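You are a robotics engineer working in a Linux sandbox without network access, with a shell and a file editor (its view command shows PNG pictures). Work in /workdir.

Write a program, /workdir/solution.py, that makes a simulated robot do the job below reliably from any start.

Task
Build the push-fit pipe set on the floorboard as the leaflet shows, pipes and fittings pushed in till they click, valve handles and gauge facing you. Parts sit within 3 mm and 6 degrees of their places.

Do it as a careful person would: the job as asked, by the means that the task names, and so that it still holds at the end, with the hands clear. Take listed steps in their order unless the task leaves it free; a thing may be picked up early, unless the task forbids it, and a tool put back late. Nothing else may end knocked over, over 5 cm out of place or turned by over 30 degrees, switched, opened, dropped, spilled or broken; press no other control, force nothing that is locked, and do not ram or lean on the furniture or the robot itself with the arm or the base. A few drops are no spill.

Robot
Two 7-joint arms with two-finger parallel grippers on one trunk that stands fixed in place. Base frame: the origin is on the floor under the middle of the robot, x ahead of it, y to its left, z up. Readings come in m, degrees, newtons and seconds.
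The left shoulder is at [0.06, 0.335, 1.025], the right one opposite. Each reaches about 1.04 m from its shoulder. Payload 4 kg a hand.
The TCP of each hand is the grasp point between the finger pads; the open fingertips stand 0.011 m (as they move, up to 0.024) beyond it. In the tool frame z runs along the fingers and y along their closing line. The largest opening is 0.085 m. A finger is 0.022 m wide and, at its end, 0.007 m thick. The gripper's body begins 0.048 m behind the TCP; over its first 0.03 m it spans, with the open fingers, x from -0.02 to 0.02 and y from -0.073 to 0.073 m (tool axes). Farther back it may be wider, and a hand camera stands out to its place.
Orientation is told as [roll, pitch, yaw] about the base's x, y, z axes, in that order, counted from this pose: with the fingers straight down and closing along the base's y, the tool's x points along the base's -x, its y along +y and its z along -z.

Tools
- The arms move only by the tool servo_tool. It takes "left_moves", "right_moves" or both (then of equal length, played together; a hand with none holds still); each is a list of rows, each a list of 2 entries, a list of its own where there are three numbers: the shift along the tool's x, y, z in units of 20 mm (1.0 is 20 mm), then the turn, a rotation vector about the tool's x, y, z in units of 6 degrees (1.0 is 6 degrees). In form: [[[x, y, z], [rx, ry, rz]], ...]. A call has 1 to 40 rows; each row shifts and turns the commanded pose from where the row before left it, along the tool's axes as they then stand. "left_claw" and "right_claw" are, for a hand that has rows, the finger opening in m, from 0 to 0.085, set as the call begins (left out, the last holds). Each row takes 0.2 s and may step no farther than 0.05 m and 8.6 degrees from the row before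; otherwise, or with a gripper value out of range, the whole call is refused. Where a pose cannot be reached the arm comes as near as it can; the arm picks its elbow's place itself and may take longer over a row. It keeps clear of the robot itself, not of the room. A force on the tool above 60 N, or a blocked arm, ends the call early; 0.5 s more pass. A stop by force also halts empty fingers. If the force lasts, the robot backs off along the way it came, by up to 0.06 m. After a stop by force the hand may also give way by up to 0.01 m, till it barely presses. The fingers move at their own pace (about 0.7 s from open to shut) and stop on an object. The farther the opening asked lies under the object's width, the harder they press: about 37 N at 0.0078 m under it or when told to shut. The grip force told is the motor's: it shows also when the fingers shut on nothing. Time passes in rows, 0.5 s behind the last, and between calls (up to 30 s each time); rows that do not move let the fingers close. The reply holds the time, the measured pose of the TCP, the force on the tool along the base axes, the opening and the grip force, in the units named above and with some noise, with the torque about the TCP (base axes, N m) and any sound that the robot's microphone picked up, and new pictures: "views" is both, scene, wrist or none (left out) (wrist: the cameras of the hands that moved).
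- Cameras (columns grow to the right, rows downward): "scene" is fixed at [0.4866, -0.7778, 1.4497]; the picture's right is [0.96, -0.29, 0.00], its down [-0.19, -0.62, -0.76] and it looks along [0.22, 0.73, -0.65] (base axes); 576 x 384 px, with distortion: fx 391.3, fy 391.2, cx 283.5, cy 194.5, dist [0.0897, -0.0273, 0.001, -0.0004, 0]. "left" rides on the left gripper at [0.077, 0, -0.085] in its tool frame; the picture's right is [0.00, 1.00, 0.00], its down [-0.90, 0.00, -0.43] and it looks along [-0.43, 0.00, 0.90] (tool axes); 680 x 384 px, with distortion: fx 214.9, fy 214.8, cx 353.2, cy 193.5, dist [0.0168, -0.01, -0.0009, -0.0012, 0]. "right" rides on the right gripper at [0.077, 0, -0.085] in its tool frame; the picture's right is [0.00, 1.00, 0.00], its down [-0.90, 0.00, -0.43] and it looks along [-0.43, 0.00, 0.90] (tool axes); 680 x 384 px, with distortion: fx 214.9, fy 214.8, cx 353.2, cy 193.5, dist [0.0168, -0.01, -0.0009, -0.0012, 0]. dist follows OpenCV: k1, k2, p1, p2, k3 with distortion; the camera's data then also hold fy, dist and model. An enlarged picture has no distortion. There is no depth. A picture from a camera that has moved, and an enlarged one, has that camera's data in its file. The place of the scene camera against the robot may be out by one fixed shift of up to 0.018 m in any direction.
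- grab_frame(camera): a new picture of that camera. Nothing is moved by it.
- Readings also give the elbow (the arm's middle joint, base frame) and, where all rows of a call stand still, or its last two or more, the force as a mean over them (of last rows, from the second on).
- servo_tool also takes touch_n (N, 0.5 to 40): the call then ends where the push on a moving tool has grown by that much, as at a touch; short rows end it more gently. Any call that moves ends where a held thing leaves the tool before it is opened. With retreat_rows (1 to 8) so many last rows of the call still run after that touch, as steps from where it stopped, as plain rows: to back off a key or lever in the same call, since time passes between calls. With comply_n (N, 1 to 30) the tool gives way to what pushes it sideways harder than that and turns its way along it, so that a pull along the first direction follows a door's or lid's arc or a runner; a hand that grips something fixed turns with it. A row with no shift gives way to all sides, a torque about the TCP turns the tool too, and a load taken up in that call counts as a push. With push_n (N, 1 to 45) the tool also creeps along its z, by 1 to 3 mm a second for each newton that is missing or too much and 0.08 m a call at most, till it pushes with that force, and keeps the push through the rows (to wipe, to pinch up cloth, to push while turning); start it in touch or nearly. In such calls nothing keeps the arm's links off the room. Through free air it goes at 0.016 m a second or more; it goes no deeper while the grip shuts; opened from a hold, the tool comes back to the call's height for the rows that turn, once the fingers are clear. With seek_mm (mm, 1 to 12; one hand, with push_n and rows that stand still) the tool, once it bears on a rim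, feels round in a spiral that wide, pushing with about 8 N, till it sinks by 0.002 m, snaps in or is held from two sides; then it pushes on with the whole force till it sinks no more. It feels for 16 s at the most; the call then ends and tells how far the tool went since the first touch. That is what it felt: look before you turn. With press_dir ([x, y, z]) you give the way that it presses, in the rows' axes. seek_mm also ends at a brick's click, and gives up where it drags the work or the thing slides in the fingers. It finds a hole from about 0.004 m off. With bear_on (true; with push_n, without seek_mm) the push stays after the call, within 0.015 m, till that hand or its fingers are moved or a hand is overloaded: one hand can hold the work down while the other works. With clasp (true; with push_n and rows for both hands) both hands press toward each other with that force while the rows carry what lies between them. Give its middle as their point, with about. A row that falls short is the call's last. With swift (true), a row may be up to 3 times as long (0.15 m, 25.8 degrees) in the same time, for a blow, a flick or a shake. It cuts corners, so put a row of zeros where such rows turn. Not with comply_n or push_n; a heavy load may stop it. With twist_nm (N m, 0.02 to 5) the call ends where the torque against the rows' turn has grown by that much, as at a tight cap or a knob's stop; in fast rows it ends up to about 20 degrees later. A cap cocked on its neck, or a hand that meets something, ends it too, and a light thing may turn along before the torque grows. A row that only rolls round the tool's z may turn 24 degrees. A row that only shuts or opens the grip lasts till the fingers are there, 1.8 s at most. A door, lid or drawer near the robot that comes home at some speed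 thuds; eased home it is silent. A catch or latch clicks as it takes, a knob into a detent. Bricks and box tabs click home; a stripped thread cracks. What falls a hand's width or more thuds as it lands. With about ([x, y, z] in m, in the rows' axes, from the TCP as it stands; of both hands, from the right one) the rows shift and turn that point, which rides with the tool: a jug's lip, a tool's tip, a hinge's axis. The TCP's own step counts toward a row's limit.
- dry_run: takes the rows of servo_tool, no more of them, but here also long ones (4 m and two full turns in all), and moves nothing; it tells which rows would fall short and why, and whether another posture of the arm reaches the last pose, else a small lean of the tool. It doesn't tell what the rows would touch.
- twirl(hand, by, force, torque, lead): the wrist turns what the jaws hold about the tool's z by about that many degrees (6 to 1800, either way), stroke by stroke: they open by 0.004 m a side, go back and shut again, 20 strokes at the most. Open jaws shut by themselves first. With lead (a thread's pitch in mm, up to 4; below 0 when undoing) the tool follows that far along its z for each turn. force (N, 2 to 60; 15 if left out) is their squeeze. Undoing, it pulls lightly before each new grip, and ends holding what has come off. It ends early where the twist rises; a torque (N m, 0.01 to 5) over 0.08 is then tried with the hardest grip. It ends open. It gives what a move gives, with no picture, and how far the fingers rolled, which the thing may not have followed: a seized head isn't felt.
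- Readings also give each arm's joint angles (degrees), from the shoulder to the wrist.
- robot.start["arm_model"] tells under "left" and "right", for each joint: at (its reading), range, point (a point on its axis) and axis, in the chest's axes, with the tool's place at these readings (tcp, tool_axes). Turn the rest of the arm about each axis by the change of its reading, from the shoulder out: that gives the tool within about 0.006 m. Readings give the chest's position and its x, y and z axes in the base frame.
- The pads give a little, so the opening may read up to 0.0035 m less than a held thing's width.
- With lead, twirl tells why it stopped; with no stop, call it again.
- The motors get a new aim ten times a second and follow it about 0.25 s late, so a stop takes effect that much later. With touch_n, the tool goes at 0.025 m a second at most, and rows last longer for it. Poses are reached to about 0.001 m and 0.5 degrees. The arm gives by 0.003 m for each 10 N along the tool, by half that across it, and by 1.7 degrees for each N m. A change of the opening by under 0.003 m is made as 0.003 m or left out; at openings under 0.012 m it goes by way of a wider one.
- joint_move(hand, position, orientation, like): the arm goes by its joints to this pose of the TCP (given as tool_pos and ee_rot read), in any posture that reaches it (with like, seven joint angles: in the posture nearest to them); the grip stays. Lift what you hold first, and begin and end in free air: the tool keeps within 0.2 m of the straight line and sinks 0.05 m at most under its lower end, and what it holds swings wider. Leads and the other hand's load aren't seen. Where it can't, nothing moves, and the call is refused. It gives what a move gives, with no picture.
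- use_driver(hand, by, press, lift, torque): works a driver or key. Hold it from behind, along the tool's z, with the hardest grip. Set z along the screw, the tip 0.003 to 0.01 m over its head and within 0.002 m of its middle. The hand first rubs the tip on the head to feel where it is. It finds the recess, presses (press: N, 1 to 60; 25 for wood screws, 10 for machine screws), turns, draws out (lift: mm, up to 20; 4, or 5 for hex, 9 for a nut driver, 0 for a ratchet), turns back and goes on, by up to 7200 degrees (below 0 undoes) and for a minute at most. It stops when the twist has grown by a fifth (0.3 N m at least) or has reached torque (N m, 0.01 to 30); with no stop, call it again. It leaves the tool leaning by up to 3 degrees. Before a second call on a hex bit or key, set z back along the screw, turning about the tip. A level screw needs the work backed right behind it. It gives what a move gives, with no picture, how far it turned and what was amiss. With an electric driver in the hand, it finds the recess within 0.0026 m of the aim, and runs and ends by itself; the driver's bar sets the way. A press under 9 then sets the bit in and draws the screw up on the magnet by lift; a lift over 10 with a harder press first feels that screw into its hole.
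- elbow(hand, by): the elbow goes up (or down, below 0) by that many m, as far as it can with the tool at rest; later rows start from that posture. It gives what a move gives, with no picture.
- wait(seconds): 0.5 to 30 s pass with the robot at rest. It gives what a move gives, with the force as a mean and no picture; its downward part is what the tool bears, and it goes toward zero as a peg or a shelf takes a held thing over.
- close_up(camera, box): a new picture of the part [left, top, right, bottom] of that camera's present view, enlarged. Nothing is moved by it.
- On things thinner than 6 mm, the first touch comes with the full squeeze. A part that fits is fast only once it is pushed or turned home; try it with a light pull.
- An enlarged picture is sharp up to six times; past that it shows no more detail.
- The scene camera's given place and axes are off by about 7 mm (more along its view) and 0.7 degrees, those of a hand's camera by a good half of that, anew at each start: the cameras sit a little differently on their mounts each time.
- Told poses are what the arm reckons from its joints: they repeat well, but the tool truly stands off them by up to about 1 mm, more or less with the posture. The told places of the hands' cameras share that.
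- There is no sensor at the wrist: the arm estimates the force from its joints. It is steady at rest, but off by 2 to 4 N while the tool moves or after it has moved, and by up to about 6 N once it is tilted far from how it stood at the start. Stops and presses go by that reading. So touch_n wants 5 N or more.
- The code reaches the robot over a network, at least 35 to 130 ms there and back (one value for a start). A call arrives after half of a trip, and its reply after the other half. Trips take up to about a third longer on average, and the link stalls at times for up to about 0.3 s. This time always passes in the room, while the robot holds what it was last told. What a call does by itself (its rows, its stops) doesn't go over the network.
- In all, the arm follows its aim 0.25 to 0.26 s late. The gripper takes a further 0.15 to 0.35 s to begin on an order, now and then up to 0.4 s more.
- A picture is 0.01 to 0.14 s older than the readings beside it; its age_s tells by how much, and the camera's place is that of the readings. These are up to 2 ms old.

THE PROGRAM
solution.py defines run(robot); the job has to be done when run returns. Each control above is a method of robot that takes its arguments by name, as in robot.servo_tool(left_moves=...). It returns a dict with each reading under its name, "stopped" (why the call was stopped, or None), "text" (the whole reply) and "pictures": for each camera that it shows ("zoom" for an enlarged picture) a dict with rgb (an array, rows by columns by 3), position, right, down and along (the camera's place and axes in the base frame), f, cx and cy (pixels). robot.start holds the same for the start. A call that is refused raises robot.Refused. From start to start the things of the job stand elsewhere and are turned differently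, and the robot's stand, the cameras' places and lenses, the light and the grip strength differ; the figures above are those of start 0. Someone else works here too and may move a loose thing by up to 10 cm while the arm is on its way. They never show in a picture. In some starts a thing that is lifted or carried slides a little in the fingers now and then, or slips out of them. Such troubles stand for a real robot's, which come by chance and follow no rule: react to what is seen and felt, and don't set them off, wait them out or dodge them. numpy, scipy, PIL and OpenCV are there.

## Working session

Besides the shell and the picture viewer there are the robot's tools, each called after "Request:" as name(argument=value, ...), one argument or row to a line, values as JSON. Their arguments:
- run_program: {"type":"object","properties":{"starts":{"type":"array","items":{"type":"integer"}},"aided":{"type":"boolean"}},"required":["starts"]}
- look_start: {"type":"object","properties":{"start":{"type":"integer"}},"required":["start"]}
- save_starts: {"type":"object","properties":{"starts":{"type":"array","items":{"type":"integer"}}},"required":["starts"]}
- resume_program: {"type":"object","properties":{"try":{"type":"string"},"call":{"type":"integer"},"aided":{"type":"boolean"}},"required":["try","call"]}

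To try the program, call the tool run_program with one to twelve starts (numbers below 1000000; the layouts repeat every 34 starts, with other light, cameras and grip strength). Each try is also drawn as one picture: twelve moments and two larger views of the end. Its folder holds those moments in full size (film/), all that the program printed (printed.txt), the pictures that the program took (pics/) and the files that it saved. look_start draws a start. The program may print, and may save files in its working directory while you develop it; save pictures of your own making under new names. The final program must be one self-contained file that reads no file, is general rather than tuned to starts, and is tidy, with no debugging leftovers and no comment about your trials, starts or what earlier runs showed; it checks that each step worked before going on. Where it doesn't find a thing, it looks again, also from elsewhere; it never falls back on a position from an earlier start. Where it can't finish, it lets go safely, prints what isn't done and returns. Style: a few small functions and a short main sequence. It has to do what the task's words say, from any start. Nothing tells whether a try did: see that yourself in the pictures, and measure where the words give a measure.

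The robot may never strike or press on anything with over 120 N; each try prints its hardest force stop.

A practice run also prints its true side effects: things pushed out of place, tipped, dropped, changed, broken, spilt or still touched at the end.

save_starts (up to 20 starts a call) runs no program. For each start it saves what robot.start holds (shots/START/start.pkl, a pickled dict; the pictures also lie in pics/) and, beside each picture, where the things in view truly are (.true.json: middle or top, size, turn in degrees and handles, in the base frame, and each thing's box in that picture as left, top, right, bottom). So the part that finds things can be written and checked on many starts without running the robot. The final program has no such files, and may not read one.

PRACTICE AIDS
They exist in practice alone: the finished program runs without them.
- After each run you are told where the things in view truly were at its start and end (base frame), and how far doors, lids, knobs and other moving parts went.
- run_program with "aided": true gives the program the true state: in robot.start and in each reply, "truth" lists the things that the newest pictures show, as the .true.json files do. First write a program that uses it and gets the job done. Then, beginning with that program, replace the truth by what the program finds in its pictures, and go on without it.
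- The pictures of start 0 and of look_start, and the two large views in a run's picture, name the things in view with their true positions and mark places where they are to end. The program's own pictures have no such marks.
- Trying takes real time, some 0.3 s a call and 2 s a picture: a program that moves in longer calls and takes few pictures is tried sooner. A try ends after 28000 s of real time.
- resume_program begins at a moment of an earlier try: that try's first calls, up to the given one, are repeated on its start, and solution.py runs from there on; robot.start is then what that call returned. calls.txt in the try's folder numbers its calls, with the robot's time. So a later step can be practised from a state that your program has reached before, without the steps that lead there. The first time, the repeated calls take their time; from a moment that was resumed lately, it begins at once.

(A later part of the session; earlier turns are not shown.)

Request:
run_program(
  starts=[0,1,2,3,5,6,8,9,10,16],
  aided=true,
)

```text
start 0: the program ran to its end; ended at 674 s after 411 calls; force stops 0; side effects: none; picture: runs/021_start0/film.png
truly, at the start (base frame, m): thin pipe collar middle [0.705, 0.357, 0.745], turned -92.0 degrees; thin pipe insert middle [0.642, 0.267, 0.762], turned -90.0 degrees; wide pipe collar middle [0.597, -0.189, 0.745], turned -73.0 degrees; wide pipe insert middle [0.698, 0.197, 0.762], turned -90.0 degrees; wide pipe collar middle [0.57, 0.299, 0.745], turned -97.0 degrees; wide pipe insert middle [0.698, 0.267, 0.762], turned -90.0 degrees; thin pipe collar middle [0.662, -0.389, 0.745], turned -92.0 degrees; thin pipe insert middle [0.642, 0.197, 0.762], turned -90.0 degrees; thin red pipe middle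 [0.775, 0.225, 0.79], turned -90.0 degrees; push-fit stop end middle [0.773, -0.465, 0.755], turned -100.0 degrees; wide red pipe middle [0.835, 0.315, 0.802], turned -90.0 degrees; red service valve middle [0.74, -0.365, 0.776], turned -108.0 degrees; wide blue pipe middle [0.835, 0.225, 0.802], turned -90.0 degrees; blue service valve middle [0.698, -0.215, 0.776], turned -123.0 degrees; thin blue pipe middle [0.775, 0.315, 0.79], turned -90.0 degrees; push-fit stop end middle [0.734, -0.302, 0.755], turned -88.0 degrees
truly, at the end (base frame, m): thin pipe collar middle [0.705, 0.088, 0.803], turned -107.0 degrees; thin pipe insert middle [0.705, -0.149, 0.84], turned -90.0 degrees; wide pipe collar middle [0.705, 0.013, 0.803], turned -74.0 degrees; wide pipe insert middle [0.705, 0.013, 0.864], turned -92.0 degrees; wide pipe collar middle [0.705, -0.073, 0.803], turned -98.0 degrees; wide pipe insert middle [0.705, -0.073, 0.864], turned -92.0 degrees; thin pipe collar middle [0.705, -0.148, 0.803], turned -77.0 degrees; thin pipe insert middle [0.705, 0.088, 0.84], turned -90.0 degrees; thin red pipe middle [0.705, 0.088, 0.808], turned -90.0 degrees; push-fit stop end middle [0.705, -0.148, 0.85], turned -102.0 degrees; wide red pipe middle [0.705, 0.013, 0.82], turned -90.0 degrees; red service valve middle [0.698, 0.013, 0.891], turned -90.0 degrees; wide blue pipe middle [0.705, -0.073, 0.82], turned -90.0 degrees; blue service valve middle [0.698, -0.073, 0.891], turned -90.0 degrees; thin blue pipe middle [0.705, -0.148, 0.808], turned -90.0 degrees; push-fit stop end middle [0.705, 0.088, 0.85], turned -28.0 degrees
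[411] cpu 69 s

start 1: the program ran to its end; ended at 659 s after 428 calls; force stops 0; side effects: none; picture: runs/021_start1/film.png
truly, at the start (base frame, m): thin pipe collar middle [0.724, 0.35, 0.745], turned -92.0 degrees; thin pipe insert middle [0.642, 0.267, 0.762], turned -90.0 degrees; wide pipe collar middle [0.607, -0.241, 0.745], turned -116.0 degrees; wide pipe insert middle [0.698, 0.197, 0.762], turned -90.0 degrees; wide pipe collar middle [0.604, 0.325, 0.745], turned -92.0 degrees; wide pipe insert middle [0.698, 0.267, 0.762], turned -90.0 degrees; thin pipe collar middle [0.624, -0.323, 0.745], turned -84.0 degrees; thin pipe insert middle [0.642, 0.197, 0.762], turned -90.0 degrees; thin red pipe middle [0.775, 0.225, 0.79], turned -90.0 degrees; push-fit stop end middle [0.567, -0.338, 0.755], turned -64.0 degrees; wide red pipe middle [0.835, 0.315, 0.802], turned -90.0 degrees; red service valve middle [0.709, -0.34, 0.776], turned -64.0 degrees; wide blue pipe middle [0.835, 0.225, 0.802], turned -90.0 degrees; blue service valve middle [0.785, -0.175, 0.776], turned -104.0 degrees; thin blue pipe middle [0.775, 0.315, 0.79], turned -90.0 degrees; push-fit stop end middle [0.745, -0.46, 0.755], turned -70.0 degrees
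truly, at the end (base frame, m): thin pipe collar middle [0.705, 0.088, 0.803], turned -107.0 degrees; wide pipe collar middle [0.705, 0.012, 0.803], turned -115.0 degrees; wide pipe insert middle [0.705, 0.013, 0.864], turned -89.0 degrees; wide pipe collar middle [0.705, -0.073, 0.803], turned -77.0 degrees; thin pipe collar middle [0.705, -0.148, 0.803], turned -69.0 degrees; thin pipe insert middle [0.705, 0.088, 0.84], turned -87.0 degrees; push-fit stop end middle [0.705, 0.088, 0.85], turned -79.0 degrees; wide red pipe middle [0.705, 0.013, 0.82], turned -90.0 degrees; red service valve middle [0.698, 0.013, 0.891], turned -90.0 degrees; wide blue pipe middle [0.705, -0.073, 0.82], turned -90.0 degrees; blue service valve middle [0.698, -0.073, 0.891], turned -90.0 degrees; thin blue pipe middle [0.705, -0.148, 0.808], turned -89.0 degrees; push-fit stop end middle [0.705, -0.148, 0.85], turned -65.0 degrees; copper test loop middle [0.705, -0.031, 0.961], turned -90.0 degrees
[309] the stop end did not go in
[332] the fingers missed the stop end
[428] cpu 68 s

start 2: the program ran to its end; ended at 718 s after 451 calls; force stops 0; side effects: none; picture: runs/021_start2/film.png
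truly, at the start (base frame, m): thin pipe collar middle [0.698, 0.351, 0.745], turned -57.0 degrees; thin pipe insert middle [0.642, 0.267, 0.762], turned -90.0 degrees; wide pipe collar middle [0.578, -0.237, 0.745], turned -116.0 degrees; wide pipe insert middle [0.698, 0.197, 0.762], turned -90.0 degrees; wide pipe collar middle [0.555, 0.379, 0.745], turned -88.0 degrees; wide pipe insert middle [0.698, 0.267, 0.762], turned -90.0 degrees; thin pipe collar middle [0.624, -0.37, 0.745], turned -98.0 degrees; thin pipe insert middle [0.642, 0.197, 0.762], turned -90.0 degrees; thin red pipe middle [0.775, 0.225, 0.79], turned -90.0 degrees; push-fit stop end middle [0.556, -0.351, 0.755], turned -89.0 degrees; wide red pipe middle [0.835, 0.315, 0.802], turned -90.0 degrees; red service valve middle [0.762, -0.318, 0.776], turned -78.0 degrees; wide blue pipe middle [0.835, 0.225, 0.802], turned -90.0 degrees; blue service valve middle [0.772, -0.162, 0.776], turned -87.0 degrees; thin blue pipe middle [0.775, 0.315, 0.79], turned -90.0 degrees; push-fit stop end middle [0.687, -0.3, 0.755], turned -61.0 degrees
truly, at the end (base frame, m): thin pipe collar middle [0.705, -0.148, 0.803], turned 38.0 degrees; thin pipe insert middle [0.705, -0.148, 0.84], turned -90.0 degrees; wide pipe collar middle [0.705, 0.013, 0.803], turned -107.0 degrees; wide pipe insert middle [0.705, 0.013, 0.864], turned -88.0 degrees; wide pipe collar middle [0.705, -0.072, 0.803], turned -88.0 degrees; wide pipe insert middle [0.705, -0.073, 0.864], turned -92.0 degrees; thin pipe collar middle [0.705, 0.088, 0.803], turned -98.0 degrees; thin pipe insert middle [0.705, 0.088, 0.84], turned -93.0 degrees; thin red pipe middle [0.705, 0.088, 0.808], turned -90.0 degrees; push-fit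 stop end middle [0.705, -0.148, 0.85], turned -89.0 degrees; wide red pipe middle [0.705, 0.013, 0.82], turned -90.0 degrees; red service valve middle [0.698, 0.013, 0.891], turned -90.0 degrees; wide blue pipe middle [0.705, -0.073, 0.82], turned -90.0 degrees; blue service valve middle [0.698, -0.072, 0.891], turned -96.0 degrees; thin blue pipe middle [0.705, -0.148, 0.808], turned -103.0 degrees; push-fit stop end middle [0.705, 0.088, 0.85], turned -61.0 degrees
[133] the thin collar slipped out of the fingers
[396] the blue valve did not go in
[427] the gauge loop did not go in
[435] the gauge loop did not go in
[451] cpu 71 s

start 3: the program ran to its end; ended at 635 s after 408 calls; force stops 0; side effects: none; picture: runs/021_start3/film.png
truly, at the start (base frame, m): thin pipe collar middle [0.58, 0.281, 0.745], turned -114.0 degrees; thin pipe insert middle [0.642, 0.267, 0.762], turned -90.0 degrees; wide pipe collar middle [0.564, -0.185, 0.745], turned -77.0 degrees; wide pipe insert middle [0.698, 0.197, 0.762], turned -90.0 degrees; wide pipe collar middle [0.757, 0.394, 0.745], turned -88.0 degrees; wide pipe insert middle [0.698, 0.267, 0.762], turned -90.0 degrees; thin pipe collar middle [0.641, -0.273, 0.745], turned -58.0 degrees; thin pipe insert middle [0.642, 0.197, 0.762], turned -90.0 degrees; thin red pipe middle [0.775, 0.225, 0.79], turned -90.0 degrees; push-fit stop end middle [0.559, -0.303, 0.755], turned -117.0 degrees; wide red pipe middle [0.835, 0.315, 0.802], turned -90.0 degrees; red service valve middle [0.827, -0.216, 0.776], turned -78.0 degrees; wide blue pipe middle [0.835, 0.225, 0.802], turned -90.0 degrees; blue service valve middle [0.728, -0.278, 0.776], turned -109.0 degrees; thin blue pipe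 middle [0.775, 0.315, 0.79], turned -90.0 degrees; push-fit stop end middle [0.662, -0.408, 0.755], turned -119.0 degrees
truly, at the end (base frame, m): thin pipe collar middle [0.705, 0.087, 0.803], turned -128.0 degrees; thin pipe insert middle [0.705, -0.148, 0.84], turned -90.0 degrees; wide pipe collar middle [0.705, 0.013, 0.803], turned -76.0 degrees; wide pipe insert middle [0.705, 0.013, 0.864], turned -89.0 degrees; wide pipe collar middle [0.706, -0.073, 0.803], turned -57.0 degrees; wide pipe insert middle [0.705, -0.073, 0.864], turned -90.0 degrees; thin pipe collar middle [0.705, -0.148, 0.803], turned -42.0 degrees; thin pipe insert middle [0.705, 0.088, 0.84], turned -89.0 degrees; thin red pipe middle [0.705, 0.088, 0.808], turned -90.0 degrees; push-fit stop end middle [0.705, 0.088, 0.85], turned -116.0 degrees; wide red pipe middle [0.705, 0.013, 0.82], turned -90.0 degrees; red service valve middle [0.698, 0.013, 0.891], turned -89.0 degrees; wide blue pipe middle [0.705, -0.073, 0.82], turned -104.0 degrees; blue service valve middle [0.698, -0.073, 0.891], turned -90.0 degrees; thin blue pipe middle [0.705, -0.148, 0.808], turned -89.0 degrees; push-fit stop end middle [0.705, -0.148, 0.85], turned -118.0 degrees
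[408] cpu 66 s

start 5: the program ran to its end; ended at 694 s after 428 calls; force stops 0; side effects: none; picture: runs/021_start5/film.png
truly, at the start (base frame, m): thin pipe collar middle [0.639, 0.324, 0.745], turned -89.0 degrees; thin pipe insert middle [0.642, 0.267, 0.762], turned -90.0 degrees; wide pipe collar middle [0.624, -0.25, 0.745], turned -81.0 degrees; wide pipe insert middle [0.698, 0.197, 0.762], turned -90.0 degrees; wide pipe collar middle [0.617, 0.402, 0.745], turned -110.0 degrees; wide pipe insert middle [0.698, 0.267, 0.762], turned -90.0 degrees; thin pipe collar middle [0.703, -0.393, 0.745], turned -103.0 degrees; thin pipe insert middle [0.642, 0.197, 0.762], turned -90.0 degrees; thin red pipe middle [0.775, 0.225, 0.79], turned -90.0 degrees; push-fit stop end middle [0.548, -0.441, 0.755], turned -77.0 degrees; wide red pipe middle [0.835, 0.315, 0.802], turned -90.0 degrees; red service valve middle [0.76, -0.332, 0.776], turned -85.0 degrees; wide blue pipe middle [0.835, 0.225, 0.802], turned -90.0 degrees; blue service valve middle [0.766, -0.216, 0.776], turned -88.0 degrees; thin blue pipe middle [0.775, 0.315, 0.79], turned -90.0 degrees; push-fit stop end middle [0.686, -0.329, 0.755], turned -78.0 degrees
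truly, at the end (base frame, m): thin pipe collar middle [0.705, 0.088, 0.803], turned 180.0 degrees; thin pipe insert middle [0.705, -0.148, 0.84], turned -94.0 degrees; wide pipe collar middle [0.705, 0.013, 0.803], turned -81.0 degrees; wide pipe insert middle [0.705, 0.013, 0.864], turned -91.0 degrees; wide pipe collar middle [0.705, -0.073, 0.803], turned -110.0 degrees; wide pipe insert middle [0.705, -0.073, 0.864], turned -90.0 degrees; thin pipe collar middle [0.705, -0.148, 0.803], turned -88.0 degrees; thin pipe insert middle [0.705, 0.088, 0.84], turned -90.0 degrees; thin red pipe middle [0.705, 0.088, 0.808], turned -90.0 degrees; push-fit stop end middle [0.705, -0.148, 0.85], turned -76.0 degrees; wide red pipe middle [0.705, 0.013, 0.82], turned -90.0 degrees; red service valve middle [0.698, 0.013, 0.891], turned -90.0 degrees; wide blue pipe middle [0.705, -0.073, 0.82], turned -89.0 degrees; blue service valve middle [0.698, -0.073, 0.891], turned -90.0 degrees; thin blue pipe middle [0.705, -0.148, 0.808], turned -90.0 degrees; push-fit stop end middle [0.705, 0.088, 0.85], turned -78.0 degrees
[279] the thin insert is not where it was
[413] the gauge loop did not go in
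[428] cpu 68 s

start 6: the program ran to its end; ended at 659 s after 411 calls; force stops 0; side effects: none; picture: runs/021_start6/film.png
truly, at the start (base frame, m): thin pipe collar middle [0.715, 0.331, 0.745], turned -127.0 degrees; thin pipe insert middle [0.642, 0.267, 0.762], turned -90.0 degrees; wide pipe collar middle [0.741, -0.24, 0.745], turned -92.0 degrees; wide pipe insert middle [0.698, 0.197, 0.762], turned -90.0 degrees; wide pipe collar middle [0.565, 0.29, 0.745], turned -85.0 degrees; wide pipe insert middle [0.698, 0.267, 0.762], turned -90.0 degrees; thin pipe collar middle [0.609, -0.239, 0.745], turned -72.0 degrees; thin pipe insert middle [0.642, 0.197, 0.762], turned -90.0 degrees; thin red pipe middle [0.775, 0.225, 0.79], turned -90.0 degrees; push-fit stop end middle [0.665, -0.393, 0.755], turned -58.0 degrees; wide red pipe middle [0.835, 0.315, 0.802], turned -90.0 degrees; red service valve middle [0.741, -0.362, 0.776], turned -90.0 degrees; wide blue pipe middle [0.835, 0.225, 0.802], turned -90.0 degrees; blue service valve middle [0.809, -0.152, 0.776], turned -85.0 degrees; thin blue pipe middle [0.775, 0.315, 0.79], turned -90.0 degrees; push-fit stop end middle [0.739, -0.465, 0.755], turned -104.0 degrees
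truly, at the end (base frame, m): thin pipe collar middle [0.705, 0.088, 0.803], turned -81.0 degrees; wide pipe collar middle [0.705, 0.013, 0.803], turned -152.0 degrees; wide pipe collar middle [0.705, -0.073, 0.803], turned -84.0 degrees; thin pipe collar middle [0.705, -0.148, 0.803], turned -57.0 degrees; thin pipe insert middle [0.705, 0.088, 0.84], turned -90.0 degrees; thin red pipe middle [0.705, 0.088, 0.808], turned -90.0 degrees; push-fit stop end middle [0.705, 0.088, 0.85], turned -58.0 degrees; wide red pipe middle [0.705, 0.013, 0.82], turned -90.0 degrees; red service valve middle [0.698, 0.013, 0.891], turned -90.0 degrees; wide blue pipe middle [0.705, -0.073, 0.82], turned -90.0 degrees; blue service valve middle [0.698, -0.073, 0.891], turned -90.0 degrees; thin blue pipe middle [0.705, -0.148, 0.808], turned -90.0 degrees; push-fit stop end middle [0.705, -0.148, 0.85], turned -105.0 degrees; copper test loop middle [0.705, -0.031, 0.961], turned -90.0 degrees
[411] cpu 68 s

start 8: the program ran to its end; ended at 665 s after 434 calls; force stops 0; side effects: none; picture: runs/021_start8/film.png
truly, at the start (base frame, m): thin pipe collar middle [0.57, 0.251, 0.745], turned -68.0 degrees; thin pipe insert middle [0.642, 0.267, 0.762], turned -90.0 degrees; wide pipe collar middle [0.61, -0.174, 0.745], turned -93.0 degrees; wide pipe insert middle [0.698, 0.197, 0.762], turned -90.0 degrees; wide pipe collar middle [0.616, 0.359, 0.745], turned -68.0 degrees; wide pipe insert middle [0.698, 0.267, 0.762], turned -90.0 degrees; thin pipe collar middle [0.556, -0.356, 0.745], turned -76.0 degrees; thin pipe insert middle [0.642, 0.197, 0.762], turned -90.0 degrees; thin red pipe middle [0.775, 0.225, 0.79], turned -90.0 degrees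; push-fit stop end middle [0.621, -0.463, 0.755], turned -100.0 degrees; wide red pipe middle [0.835, 0.315, 0.802], turned -90.0 degrees; red service valve middle [0.695, -0.323, 0.776], turned -70.0 degrees; wide blue pipe middle [0.835, 0.225, 0.802], turned -90.0 degrees; blue service valve middle [0.722, -0.25, 0.776], turned -88.0 degrees; thin blue pipe middle [0.775, 0.315, 0.79], turned -90.0 degrees; push-fit stop end middle [0.761, -0.465, 0.755], turned -61.0 degrees
truly, at the end (base frame, m): thin pipe collar middle [0.705, 0.088, 0.803], turned -84.0 degrees; thin pipe insert middle [0.705, -0.148, 0.84], turned -90.0 degrees; wide pipe collar middle [0.705, 0.013, 0.803], turned -93.0 degrees; wide pipe insert middle [0.705, 0.013, 0.864], turned -90.0 degrees; wide pipe collar middle [0.706, -0.073, 0.803], turned -68.0 degrees; wide pipe insert middle [0.705, -0.073, 0.864], turned -89.0 degrees; thin pipe collar middle [0.705, -0.148, 0.803], turned -61.0 degrees; thin pipe insert middle [0.705, 0.088, 0.84], turned -91.0 degrees; thin red pipe middle [0.705, 0.088, 0.808], turned -90.0 degrees; push-fit stop end middle [0.705, -0.148, 0.85], turned -100.0 degrees; wide red pipe middle [0.705, 0.013, 0.82], turned -90.0 degrees; red service valve middle [0.698, 0.013, 0.891], turned -90.0 degrees; wide blue pipe middle [0.705, -0.073, 0.82], turned -90.0 degrees; blue service valve middle [0.698, -0.073, 0.891], turned -90.0 degrees; thin blue pipe middle [0.705, -0.148, 0.808], turned -90.0 degrees; push-fit stop end middle [0.705, 0.088, 0.85], turned -61.0 degrees
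[380] the blue valve did not go in
[388] the blue valve did not go in
[396] the blue valve did not go in
[434] cpu 64 s

start 9: the program ran to its end; ended at 647 s after 409 calls; force stops 0; side effects: none; picture: runs/021_start9/film.png
truly, at the start (base frame, m): thin pipe collar middle [0.736, 0.38, 0.745], turned -109.0 degrees; thin pipe insert middle [0.642, 0.267, 0.762], turned -90.0 degrees; wide pipe collar middle [0.677, -0.238, 0.745], turned -85.0 degrees; wide pipe insert middle [0.698, 0.197, 0.762], turned -90.0 degrees; wide pipe collar middle [0.577, 0.311, 0.745], turned -91.0 degrees; wide pipe insert middle [0.698, 0.267, 0.762], turned -90.0 degrees; thin pipe collar middle [0.606, -0.238, 0.745], turned -118.0 degrees; thin pipe insert middle [0.642, 0.197, 0.762], turned -90.0 degrees; thin red pipe middle [0.775, 0.225, 0.79], turned -90.0 degrees; push-fit stop end middle [0.562, -0.403, 0.755], turned -59.0 degrees; wide red pipe middle [0.835, 0.315, 0.802], turned -90.0 degrees; red service valve middle [0.758, -0.336, 0.776], turned -85.0 degrees; wide blue pipe middle [0.835, 0.225, 0.802], turned -90.0 degrees; blue service valve middle [0.63, -0.132, 0.776], turned -82.0 degrees; thin blue pipe middle [0.775, 0.315, 0.79], turned -90.0 degrees; push-fit stop end middle [0.68, -0.395, 0.755], turned -61.0 degrees
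truly, at the end (base frame, m): thin pipe collar middle [0.705, -0.148, 0.803], turned -94.0 degrees; thin pipe insert middle [0.705, -0.148, 0.84], turned -92.0 degrees; wide pipe collar middle [0.705, 0.013, 0.803], turned -145.0 degrees; wide pipe insert middle [0.705, 0.013, 0.864], turned -91.0 degrees; wide pipe collar middle [0.705, -0.073, 0.803], turned -91.0 degrees; wide pipe insert middle [0.705, -0.073, 0.864], turned -90.0 degrees; thin pipe collar middle [0.705, 0.088, 0.803], turned -118.0 degrees; thin pipe insert middle [0.705, 0.088, 0.84], turned -89.0 degrees; thin red pipe middle [0.705, 0.088, 0.808], turned -90.0 degrees; push-fit stop end middle [0.705, -0.148, 0.85], turned -59.0 degrees; wide red pipe middle [0.705, 0.013, 0.82], turned -90.0 degrees; red service valve middle [0.698, 0.013, 0.891], turned -90.0 degrees; wide blue pipe middle [0.705, -0.073, 0.82], turned -90.0 degrees; blue service valve middle [0.698, -0.073, 0.891], turned -89.0 degrees; thin blue pipe middle [0.705, -0.148, 0.808], turned -90.0 degrees; push-fit stop end middle [0.705, 0.088, 0.85], turned -61.0 degrees
[409] cpu 66 s

start 10: the program ran to its end; ended at 667 s after 410 calls; force stops 0; side effects: none; picture: runs/021_start10/film.png
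truly, at the start (base frame, m): thin pipe collar middle [0.728, 0.344, 0.745], turned -87.0 degrees; thin pipe insert middle [0.642, 0.267, 0.762], turned -90.0 degrees; wide pipe collar middle [0.587, -0.245, 0.745], turned -104.0 degrees; wide pipe insert middle [0.698, 0.197, 0.762], turned -90.0 degrees; wide pipe collar middle [0.552, 0.347, 0.745], turned -94.0 degrees; wide pipe insert middle [0.698, 0.267, 0.762], turned -90.0 degrees; thin pipe collar middle [0.665, -0.224, 0.745], turned -116.0 degrees; thin pipe insert middle [0.642, 0.197, 0.762], turned -90.0 degrees; thin red pipe middle [0.775, 0.225, 0.79], turned -90.0 degrees; push-fit stop end middle [0.757, -0.33, 0.755], turned -80.0 degrees; wide red pipe middle [0.835, 0.315, 0.802], turned -90.0 degrees; red service valve middle [0.697, -0.371, 0.776], turned -91.0 degrees; wide blue pipe middle [0.835, 0.225, 0.802], turned -90.0 degrees; blue service valve middle [0.739, -0.243, 0.776], turned -71.0 degrees; thin blue pipe middle [0.775, 0.315, 0.79], turned -90.0 degrees; push-fit stop end middle [0.718, -0.429, 0.755], turned -98.0 degrees
truly, at the end (base frame, m): thin pipe collar middle [0.705, 0.088, 0.803], turned -88.0 degrees; thin pipe insert middle [0.705, -0.148, 0.84], turned -90.0 degrees; wide pipe collar middle [0.705, 0.013, 0.803], turned -104.0 degrees; wide pipe insert middle [0.705, 0.013, 0.864], turned -90.0 degrees; wide pipe collar middle [0.705, -0.073, 0.803], turned -94.0 degrees; wide pipe insert middle [0.705, -0.073, 0.864], turned -92.0 degrees; thin pipe collar middle [0.705, -0.149, 0.803], turned -175.0 degrees; thin pipe insert middle [0.705, 0.088, 0.84], turned -89.0 degrees; thin red pipe middle [0.705, 0.088, 0.808], turned -90.0 degrees; push-fit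 stop end middle [0.705, 0.088, 0.85], turned -92.0 degrees; wide red pipe middle [0.705, 0.013, 0.82], turned -90.0 degrees; red service valve middle [0.698, 0.013, 0.891], turned -90.0 degrees; wide blue pipe middle [0.705, -0.073, 0.82], turned -90.0 degrees; blue service valve middle [0.698, -0.073, 0.891], turned -90.0 degrees; thin blue pipe middle [0.705, -0.148, 0.808], turned -90.0 degrees; push-fit stop end middle [0.705, -0.148, 0.85], turned -158.0 degrees
[410] cpu 66 s

start 16: the program ran to its end; ended at 1051 s after 716 calls; force stops 0; side effects: none; picture: runs/021_start16/film.png
truly, at the start (base frame, m): thin pipe collar middle [0.776, 0.397, 0.745], turned -107.0 degrees; thin pipe insert middle [0.642, 0.267, 0.762], turned -90.0 degrees; wide pipe collar middle [0.604, -0.265, 0.745], turned -82.0 degrees; wide pipe insert middle [0.698, 0.197, 0.762], turned -90.0 degrees; wide pipe collar middle [0.585, 0.37, 0.745], turned -79.0 degrees; wide pipe insert middle [0.698, 0.267, 0.762], turned -90.0 degrees; thin pipe collar middle [0.617, -0.381, 0.745], turned -96.0 degrees; thin pipe insert middle [0.642, 0.197, 0.762], turned -90.0 degrees; thin red pipe middle [0.775, 0.225, 0.79], turned -90.0 degrees; push-fit stop end middle [0.693, -0.466, 0.755], turned -95.0 degrees; wide red pipe middle [0.835, 0.315, 0.802], turned -90.0 degrees; red service valve middle [0.696, -0.342, 0.776], turned -113.0 degrees; wide blue pipe middle [0.835, 0.225, 0.802], turned -90.0 degrees; blue service valve middle [0.72, -0.231, 0.776], turned -119.0 degrees; thin blue pipe middle [0.775, 0.315, 0.79], turned -90.0 degrees; push-fit stop end middle [0.763, -0.319, 0.755], turned -69.0 degrees
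truly, at the end (base frame, m): thin pipe collar middle [0.705, 0.088, 0.803], turned -122.0 degrees; thin pipe insert middle [0.705, -0.148, 0.84], turned -89.0 degrees; wide pipe collar middle [0.705, 0.012, 0.803], turned -82.0 degrees; wide pipe insert middle [0.705, 0.013, 0.864], turned -90.0 degrees; wide pipe collar middle [0.705, -0.073, 0.803], turned -78.0 degrees; wide pipe insert middle [0.705, -0.073, 0.864], turned -90.0 degrees; thin pipe collar middle [0.705, -0.148, 0.803], turned -82.0 degrees; thin pipe insert middle [0.705, 0.088, 0.84], turned -90.0 degrees; thin red pipe middle [0.705, 0.088, 0.808], turned -90.0 degrees; push-fit stop end middle [0.705, -0.148, 0.85], turned -95.0 degrees; wide red pipe middle [0.705, 0.013, 0.82], turned -90.0 degrees; red service valve middle [0.698, 0.014, 0.891], turned -95.0 degrees; wide blue pipe middle [0.705, -0.073, 0.82], turned -90.0 degrees; blue service valve middle [0.698, -0.073, 0.891], turned -90.0 degrees; thin blue pipe middle [0.705, -0.148, 0.808], turned -90.0 degrees; push-fit stop end middle [0.705, 0.088, 0.85], turned -69.0 degrees
[395] the gauge loop slipped out of the fingers
[459] no gauge loop is to be seen
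[523] no gauge loop is to be seen
[587] no gauge loop is to be seen
[651] no gauge loop is to be seen
[715] no gauge loop is to be seen
[715] the gauge loop could not be fitted
[716] cpu 77 s
```

```bash
cd /workdir && ls && wc -l src/*.py dev/*.py && cat src/a_head.py src/b_models.py src/c_parts.py
```

```text
dev
pics
runs
shots
solution.py
src
start0
    67 src/a_head.py
   167 src/b_models.py
   120 src/c_parts.py
   205 src/d_vision.py
   120 src/e_arm.py
   188 src/f_bench.py
   187 src/g_work.py
    45 dev/arm0.py
    59 dev/ba1.py
    51 dev/base.py
    20 dev/e1.py
    22 dev/e10.py
    30 dev/e2.py
    16 dev/e3.py
    11 dev/e4.py
    29 dev/e5.py
    21 dev/e6.py
    23 dev/e7.py
    70 dev/e8.py
    27 dev/e9.py
    28 dev/e9h.py
    55 dev/fing1.py
    58 dev/hook.py
    26 dev/lib.py
    32 dev/m1.py
    16 dev/models0.py
    16 dev/mont.py
    25 dev/prof.py
    66 dev/refine.py
    44 dev/replay.py
     5 dev/s1.py
     8 dev/t1.py
    27 dev/t2.py
    20 dev/t3.py
     9 dev/t4.py
    10 dev/t5.py
    14 dev/t6.py
    28 dev/t7.py
  1965 total
"""Builds the push-fit pipe set on the floorboard, in the order of the leaflet.

Every thing is found by fitting the edges of a simple solid model to pictures from the hand
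cameras. Lengths are in m and angles in degrees; the models' measures are given in mm.
A pose is a 4 x 4 matrix. A part's frame has its origin at its foot, z up its axis and its
handle or dial towards -x.
"""
from collections import namedtuple
from copy import copy
from functools import cached_property
from itertools import product

import cv2
import numpy as np
from scipy.spatial.transform import Rotation

MM = 0.001
UP = np.array([0.0, 0.0, 1.0])
inv = np.linalg.inv
norm = np.linalg.norm


class Trouble(Exception):
    """Something did not go as it should."""


# ---------------------------------------------------------------- poses

def pose(at=(0, 0, 0), roll=0, pitch=0, yaw=0):
    T = np.eye(4)
    T[:3, :3] = Rotation.from_euler('xyz', [roll, pitch, yaw], degrees=True).as_matrix()
    T[:3, 3] = at
    return T


def apply(T, points):
    return np.asarray(points) @ T[:3, :3].T + T[:3, 3]


def shifted(T, by):
    T = T.copy()
    T[:3, 3] += by
    return T


def turned(T, rotvec, about):
    """The pose turned about a point by a rotation vector (radians, outer axes)."""
    turn = np.eye(4)
    turn[:3, :3] = Rotation.from_rotvec(rotvec).as_matrix()
    return shifted(turn @ shifted(T, -about), about)


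def turn_between(A, B):
    return Rotation.from_matrix(B[:3, :3] @ A[:3, :3].T).as_rotvec()


def heading(v):
    return np.degrees(np.arctan2(v[1], v[0]))


def tilt(T):
    return np.degrees(np.arccos(np.clip(T[2, 2], -1, 1)))


def unit(v):
    return v / np.maximum(norm(v, axis=-1, keepdims=True), 1e-12)


# ---------------------------------------------------------------- models

def stroke(a, b, gap=1.2 * MM):
    """Points along a straight edge, each with the edge's direction."""
    a, b = np.asarray(a, float), np.asarray(b, float)
    n = max(1, round(norm(b - a) / gap))
    points = a + (np.arange(n)[:, None] + 0.5) / n * (b - a)
    return np.hstack([points, np.tile(unit(b - a), (n, 1))])


def circle(radius, z, gap=1.2 * MM):
    """Points round a level circle, each with the circle's direction."""
    a = np.linspace(0, 2 * np.pi, max(1, round(2 * np.pi * radius / gap)), endpoint=False)
    c, s, o = np.cos(a), np.sin(a), np.zeros_like(a)
    return np.c_[radius * c, radius * s, o + z, -s, c, o]


class Lathe:
    """A turned solid: its (radius, height) outline, and the rims and flanks that show as edges."""
    GRID = 0.1 * MM

    def __init__(self, outline, rims=(), flanks=(), at=np.eye(4)):
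        self.at, self.flanks = at, np.reshape(flanks, (-1, 3)) * MM
        self.rims = [circle(r * MM, z * MM) for r, z in rims]
        outline = np.array(outline) * MM
        cells = np.round(outline / self.GRID).astype(np.int32) + [0, 1]
        solid = cv2.fillPoly(np.zeros(cells.max(0)[::-1] + 2, np.uint8), [cells], 1)
        self.solid = cv2.erode(solid, np.ones((9, 9), np.uint8)) > 0
        stations = np.vstack([stroke(a, b, 6 * MM)[:, :2] for a, b in zip(outline, outline[1:])])
        self.skin = np.vstack([circle(r, z, 6 * MM)[:, :3] for r, z in np.r_[outline, stations]])

    def edges(self, eye):
        found = list(self.rims)
        for r, low, high in self.flanks:
            spread = np.arccos(min(1, r / max(norm(eye[:2]), 1e-9)))
            for a in np.arctan2(eye[1], eye[0]) + np.array([-spread, spread]):
                x, y = r * np.cos(a), r * np.sin(a)
                found.append(stroke((x, y, low), (x, y, high)))
        return found

    def holds(self, P):
        row = np.clip(P[..., 2] / self.GRID + 1.5, 0, self.solid.shape[0] - 1)
        col = np.minimum(np.hypot(P[..., 0], P[..., 1]) / self.GRID + 0.5, self.solid.shape[1] - 1)
        return self.solid[row.astype(int), col.astype(int)]


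class Block:
    """A box between two corners, with the lines and the level rings (x, y, z, radius) that show."""

    def __init__(self, low, high, lines=(), rings=()):
        self.at, self.low, self.high = np.eye(4), np.array(low) * MM, np.array(high) * MM
        self.lines = [stroke(*np.array(ends) * MM) for ends in lines]
        self.lines += [circle(r, z) + (x, y, 0, 0, 0, 0) for x, y, z, r in np.reshape(rings, (-1, 4)) * MM]

    @property
    def skin(self):
        axes = [np.linspace(a, b, int((b - a) / (7 * MM)) + 2) for a, b in zip(self.low, self.high)]
        grid = np.stack(np.meshgrid(*axes), -1).reshape(-1, 3)
        return grid[((grid == self.low) | (grid == self.high)).any(1)]

    def edges(self, eye):
        return self.lines

    def holds(self, P):
        return ((P > self.low + 0.4 * MM) & (P < self.high - 0.4 * MM)).all(-1)


class Model:
    """Solids that make up one thing, with spots on it that must have certain colours.

    It turns most readily about its pivot, and nothing of it shows under the height low.
    """

    def __init__(self, solids, spots=(), pivot=(0, 0, 0), low=-np.inf):
        self.solids, self.pivot, self.low = solids, np.array(pivot) * MM, low * MM
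        self.spots = [(colour, np.array(points, float) * MM) for colour, points in spots]

    def above(self, low):
        model = copy(self)
        model.low = low
        return model

    def solids_at(self, T):
        moved = [copy(solid) for solid in self.solids]
        for solid in moved:
            solid.at = T @ solid.at
        return moved

    @cached_property
    def skin(self):
        return np.vstack([apply(solid.at, solid.skin) for solid in self.solids])

    def holds(self, P):
        return np.any([s.holds(apply(inv(s.at), P)) for s in self.solids], axis=0)

    def shows(self, points, eye):
        steps = np.r_[1:40:1.2, 40:200:4][:, None, None] * MM
        hidden = self.holds(points + steps * unit(eye - points)).any(0)
        return ~hidden & (points[:, 2] >= self.low)

    def edges(self, eye):
        """Points and directions of the edges that are seen from this place."""
        points, ways = [], []
        for solid in self.solids:
            for edge in solid.edges(apply(inv(solid.at), eye)):
                points.append(apply(solid.at, edge[:, :3]))
                ways.append(edge[:, 3:] @ solid.at[:3, :3].T)
        points, ways = np.vstack(points), np.vstack(ways)
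        seen = self.shows(points, eye)
        return points[seen], ways[seen]


# ---------------------------------------------------------------- the hand

FINGERS_DOWN = np.diag([-1.0, 1.0, -1.0, 1.0])
NOMINAL_MOUNT = pose((0.077, 0, -0.085), roll=-25.45, yaw=90)
WIDEST = 0.085
LEVEL = 25  # the hand's lean at which its camera looks straight down


def leaning(at, lean=LEVEL, yaw=0):
    """The tool pose whose fingers lean forward from straight down, with the camera on top."""
    return pose(at, 0, lean, 180 + yaw) @ FINGERS_DOWN


def fingertip(opening):
    """How far the fingertips stand beyond the TCP at this opening."""
    return np.sqrt(0.0575 ** 2 - (opening / 2 - 0.0057) ** 2) - 0.0333


def pad_edges(opening):
    """The edges of the finger pads that the hand's own camera sees, in the tool frame."""
    y, tip = opening / 2 / MM, fingertip(opening) / MM
    lines = [[(11, y + 1.5, tip - 35), (11, y + 1.5, tip - 6)],
             [(11, y + 6.5, tip - 35), (11, y + 6.5, tip - 14)],
             [(11, y + 2, tip - 37.5), (11, y + 6, tip - 37.5)],
             [(11, y + 2, tip - 3.45), (11, y + 6, tip - 3.45)],
             [(-11, y, tip - 35), (-11, y, tip - 6)],
             [(-6.5, y, tip), (6.5, y, tip)]]
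    return Model([Block((0, 0, 0), (0, 0, 0), np.array(lines) * [1, s, 1]) for s in (-1, 1)])


def hand_boxes(opening):
    """The low and high corners of boxes that enclose the hand, in the tool frame."""
    y, tip = opening / 2 / MM, fingertip(opening) / MM
    finger = np.array([((-11, y, tip - 38), (11, y + 8, tip)),
                       ((-8, y + 6, tip - 38), (8, y + 16, tip - 6)),
                       ((-19, y + 1, tip - 58), (19, y + 15, tip - 38)),
                       ((-14, y + 15, tip - 58), (14, y + 33, tip - 41)),
                       ((-20, max(y / 2, 8), -68), (20, min(y + 46, 74), tip - 58))])
    body = [((-20, -30, -64), (20, 30, -48)), ((-20, -71, -96), (20, 71, -64)),
            ((-39, -42, -150), (39, 42, -80)), ((-50, -50, -300), (50, 50, -150)),
            ((39, -22, -112), (100, 22, -66)), ((39, -48, -180), (78, 48, -130))]
    return np.sort(np.vstack([finger, finger * [1, -1, 1], body]), axis=1) * MM


def hand_corners(opening):
    return np.array([corner for box in hand_boxes(opening) for corner in product(*box.T)])


def clearance(tool, opening, points):
    """How far the hand keeps from these points; below 0 where it would hit one."""
    P = apply(inv(tool), points)
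    P = P[(np.abs(P[:, :2]) < 0.11).all(1) & (P[:, 2] < 0.05)]
    return min(np.maximum(low - P, P - high).max(1).min(initial=1)
               for low, high in hand_boxes(opening))

# ---------------------------------------------------------------- the parts and the leaflet

def ring(radius, z):
    return circle(radius, z, radius / 2)[:, :3]


class Kind:
    """A kind of part, with its measures in mm.

    The pads close on its width and reach down to one of the heights grips. In a rack, its foot
    is raised over the bench and sunk under the rack's top. It is let go with drop left to fall.
    """

    def __init__(self, name, solids, spots, width, height, grips, raised=0, sunk=0, drop=0,
                 clicks=True, faces=False):
        self.name, self.clicks, self.faces = name, clicks, faces
        self.spin = 8 if faces else 0.05  # how far a fit may turn it about its axis
        self.model = Model(solids, spots, pivot=(0, 0, (grips[0] + height) / 2))
        self.grips = np.array(grips) * MM
        self.width, self.height, self.raised, self.sunk, self.drop = (
            np.array([width, height, raised, sunk, drop]) * MM)


def pipe(size, colour, r, bore, length):
    body = Lathe([(bore, 0), (r, 0), (r, length), (bore, length)],
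                 [(r, length - 0.5), (bore, length - 0.8), (r, 35.6), (r, 33.9), (r, 2)],
                 [(r, 2, length - 1)])
    spots = [(colour, np.r_[ring(r - 1, length), ring(r, length - 20)])]
    return Kind(f'{size} {colour} pipe', [body], spots, 2 * r, length, [length - 36], 6, 18)


def collar(size, hole, r):
    body = Lathe([(hole + 2, 0), (r, 0), (r, 8), (r - 2, 11), (hole, 11), (hole, 2)],
                 [(hole + 0.15, 11), (r - 2, 11), (r, 7.8), (r, 0), (hole, 2)], [(r, 0, 8)])
    return Kind(f'{size} collar', [body], [('plain', ring(hole + 5, 11))], 2 * r, 11, [1.5], clicks=False)


def insert(size, stem, r):
    body = Lathe([(0, 0), (stem, 0), (stem, 26), (r, 26), (r, 27.2), (r - 0.7, 28.5), (0, 28.5)],
                 [(stem - 1.35, 28.5), (r, 27.2), (r, 26), (stem, 19.7), (stem, 17.8), (stem, 2)],
                 [(stem, 2, 26)])
    spots = [('white', np.r_[ring(stem + 0.3, 28.5), ring(stem, 13)])]
    return Kind(f'{size} insert', [body], spots, 2 * r, 28.5, [19.5], 8, 10, 7.5, clicks=False)


def stop_end():
    body = Lathe([(0, 0), (14, 0), (14, 20), (13.1, 20), (13.1, 26), (9, 31), (0, 31)],
                 [(9, 31), (13.1, 26), (13.9, 20), (13.9, 4.2), (13.9, 0)],
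                 [(13.95, 1, 19), (13.1, 20, 26)])
    spots = [('white', np.r_[ring(5, 31), ring(11, 28.6), ring(14, 12)])]
    return Kind('stop end', [body], spots, 28, 31, [4, 13])


def valve(colour):
    body = Lathe([(0, 0), (17.5, 0), (17.5, 24), (15.6, 24), (15.6, 50), (17.5, 50), (17.5, 72),
                  (14, 72), (11.6, 68.3), (11.6, 49), (0, 49)],
                 [(17.4, 72), (14, 72), (11.6, 68.3), (17.5, 66.7), (17.4, 24), (17.3, 4)],
                 [(17.4, 1, 23), (15.6, 25, 49), (17.4, 51, 71)])
    handle = Lathe([(0, 21), (4.8, 21), (4.8, 51), (0, 51)], [(4.9, 50)], [(5.1, 23, 48)],
                   pose((-27 * MM, 0, 0)))
    spots = [('plain', np.r_[ring(15.7, 72), ring(17.5, 58)]),
             (colour, np.r_[ring(2, 51), ring(4.8, 44), ring(4.8, 30)] - [27, 0, 0])]
    return Kind(f'{colour} valve', [body, handle], spots, 35, 72, [44, 60], faces=True)


def gauge_loop():
    dial = pose((11 * MM, 0, 89 * MM), pitch=-90)
    gauge = Lathe([(0, 0), (21.3, 0), (21.3, 22), (0, 22)], [(21.2, 0), (19.1, 22)],
                  [(21.3, 1, 21)], dial)
    bar = Lathe([(0, 0), (11, 0), (11, 33), (12, 33), (12, 59), (11, 59), (11, 92), (0, 92)],
                [(11.5, 33), (11.5, 59)], [(10.8, 10, 32), (12.1, 33, 59), (10.8, 60, 82)],
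                pose((0, 46 * MM, 45 * MM), roll=90))
    legs = [Lathe([(0, 0), (11, 0), (11, 26), (12, 26), (12, 29), (11, 29), (11, 45), (0, 45)],
                  [(12, 29), (11, 1)], [(10.95, 1, 26)], pose((0, y * MM, 0))) for y in (-43, 43)]
    spots = [('copper', [(x, y, 45 + z) for y in (-32, -22, 22, 32)
                         for x, z in ((-11, 0), (-7.8, 7.8), (0, 11), (7.8, 7.8), (11, 0))]),
             ('white', apply(dial, ring(11, 22) * MM) / MM)]
    return Kind('gauge loop', [gauge, bar, *legs], spots, 43, 110, [68], 6, 14, faces=True)


HOLES = (118, 43, -43, -118)
BOARD_HEIGHT = 58 * MM
BOARD = Model([Block((-48, -168, -58), (48, 168, -12)),
               Block((-40, -165, -58), (40, 165, 0),
                     [[(40 * s, -165, 0), (40 * s, 165, 0)] for s in (-1, 1)]
                     + [[(-40, 165 * s, 0), (40, 165 * s, 0)] for s in (-1, 1)],
                     [(0, y, 0, r) for y, r in zip(HOLES, (9.5, 13, 13, 9.5))]
                     + [(x, y, 1, 4) for x in (-27, 27) for y in (-154, 154)])])

PIPES = (pipe('thin', 'red', 7.5, 5.65, 88), pipe('wide', 'red', 11, 8.75, 112),
         pipe('wide', 'blue', 11, 8.75, 112), pipe('thin', 'blue', 7.5, 5.65, 88))
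COLLARS = collar('thin', 8.05, 20.5), collar('wide', 11.55, 24)
INSERTS = insert('thin', 5.35, 7.3), insert('wide', 8.5, 10.8)
STOP_END, VALVES, LOOP = stop_end(), (valve('red'), valve('blue')), gauge_loop()

Step = namedtuple('Step', 'kind seat mouth host')


def leaflet():
    """The steps in their order, all in the board's frame.

    Each has a part, its seat, the height of the mouth that it enters, and what shows of the
    parts that take it.
    """
    def step(kind, y, depth, hosts):
        mouth = max((host.seat[2, 3] + host.kind.height for host in hosts), default=0)
        solids = [solid for host in hosts for solid in host.kind.model.solids_at(host.seat)]
        shown = hosts[0].mouth / MM + (12 if hosts[0].kind in PIPES else 0) if hosts else 0
        host = Model(solids, pivot=(0, y, mouth / MM), low=shown) if hosts else BOARD
        return Step(kind, pose((0, y * MM, mouth - depth * MM)), mouth, host)

    pipes = [step(kind, y, 34, []) for kind, y in zip(PIPES, HOLES)]
    sizes = list(zip((0, 1, 1, 0), HOLES, pipes))
    collars = [step(COLLARS[i], y, below.kind.height / MM - 34, [below]) for i, y, below in sizes]
    inserts = [step(INSERTS[i], y, 26, [below]) for i, y, below in sizes]
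    stop_ends = [step(STOP_END, HOLES[i], 19.5, [inserts[i]]) for i in (0, 3)]
    valves = [step(kind, HOLES[i], 23, [inserts[i]]) for i, kind in zip((1, 2), VALVES)]
    return pipes + collars + inserts + stop_ends + valves + [step(LOOP, 0, 21.5, valves)]
```

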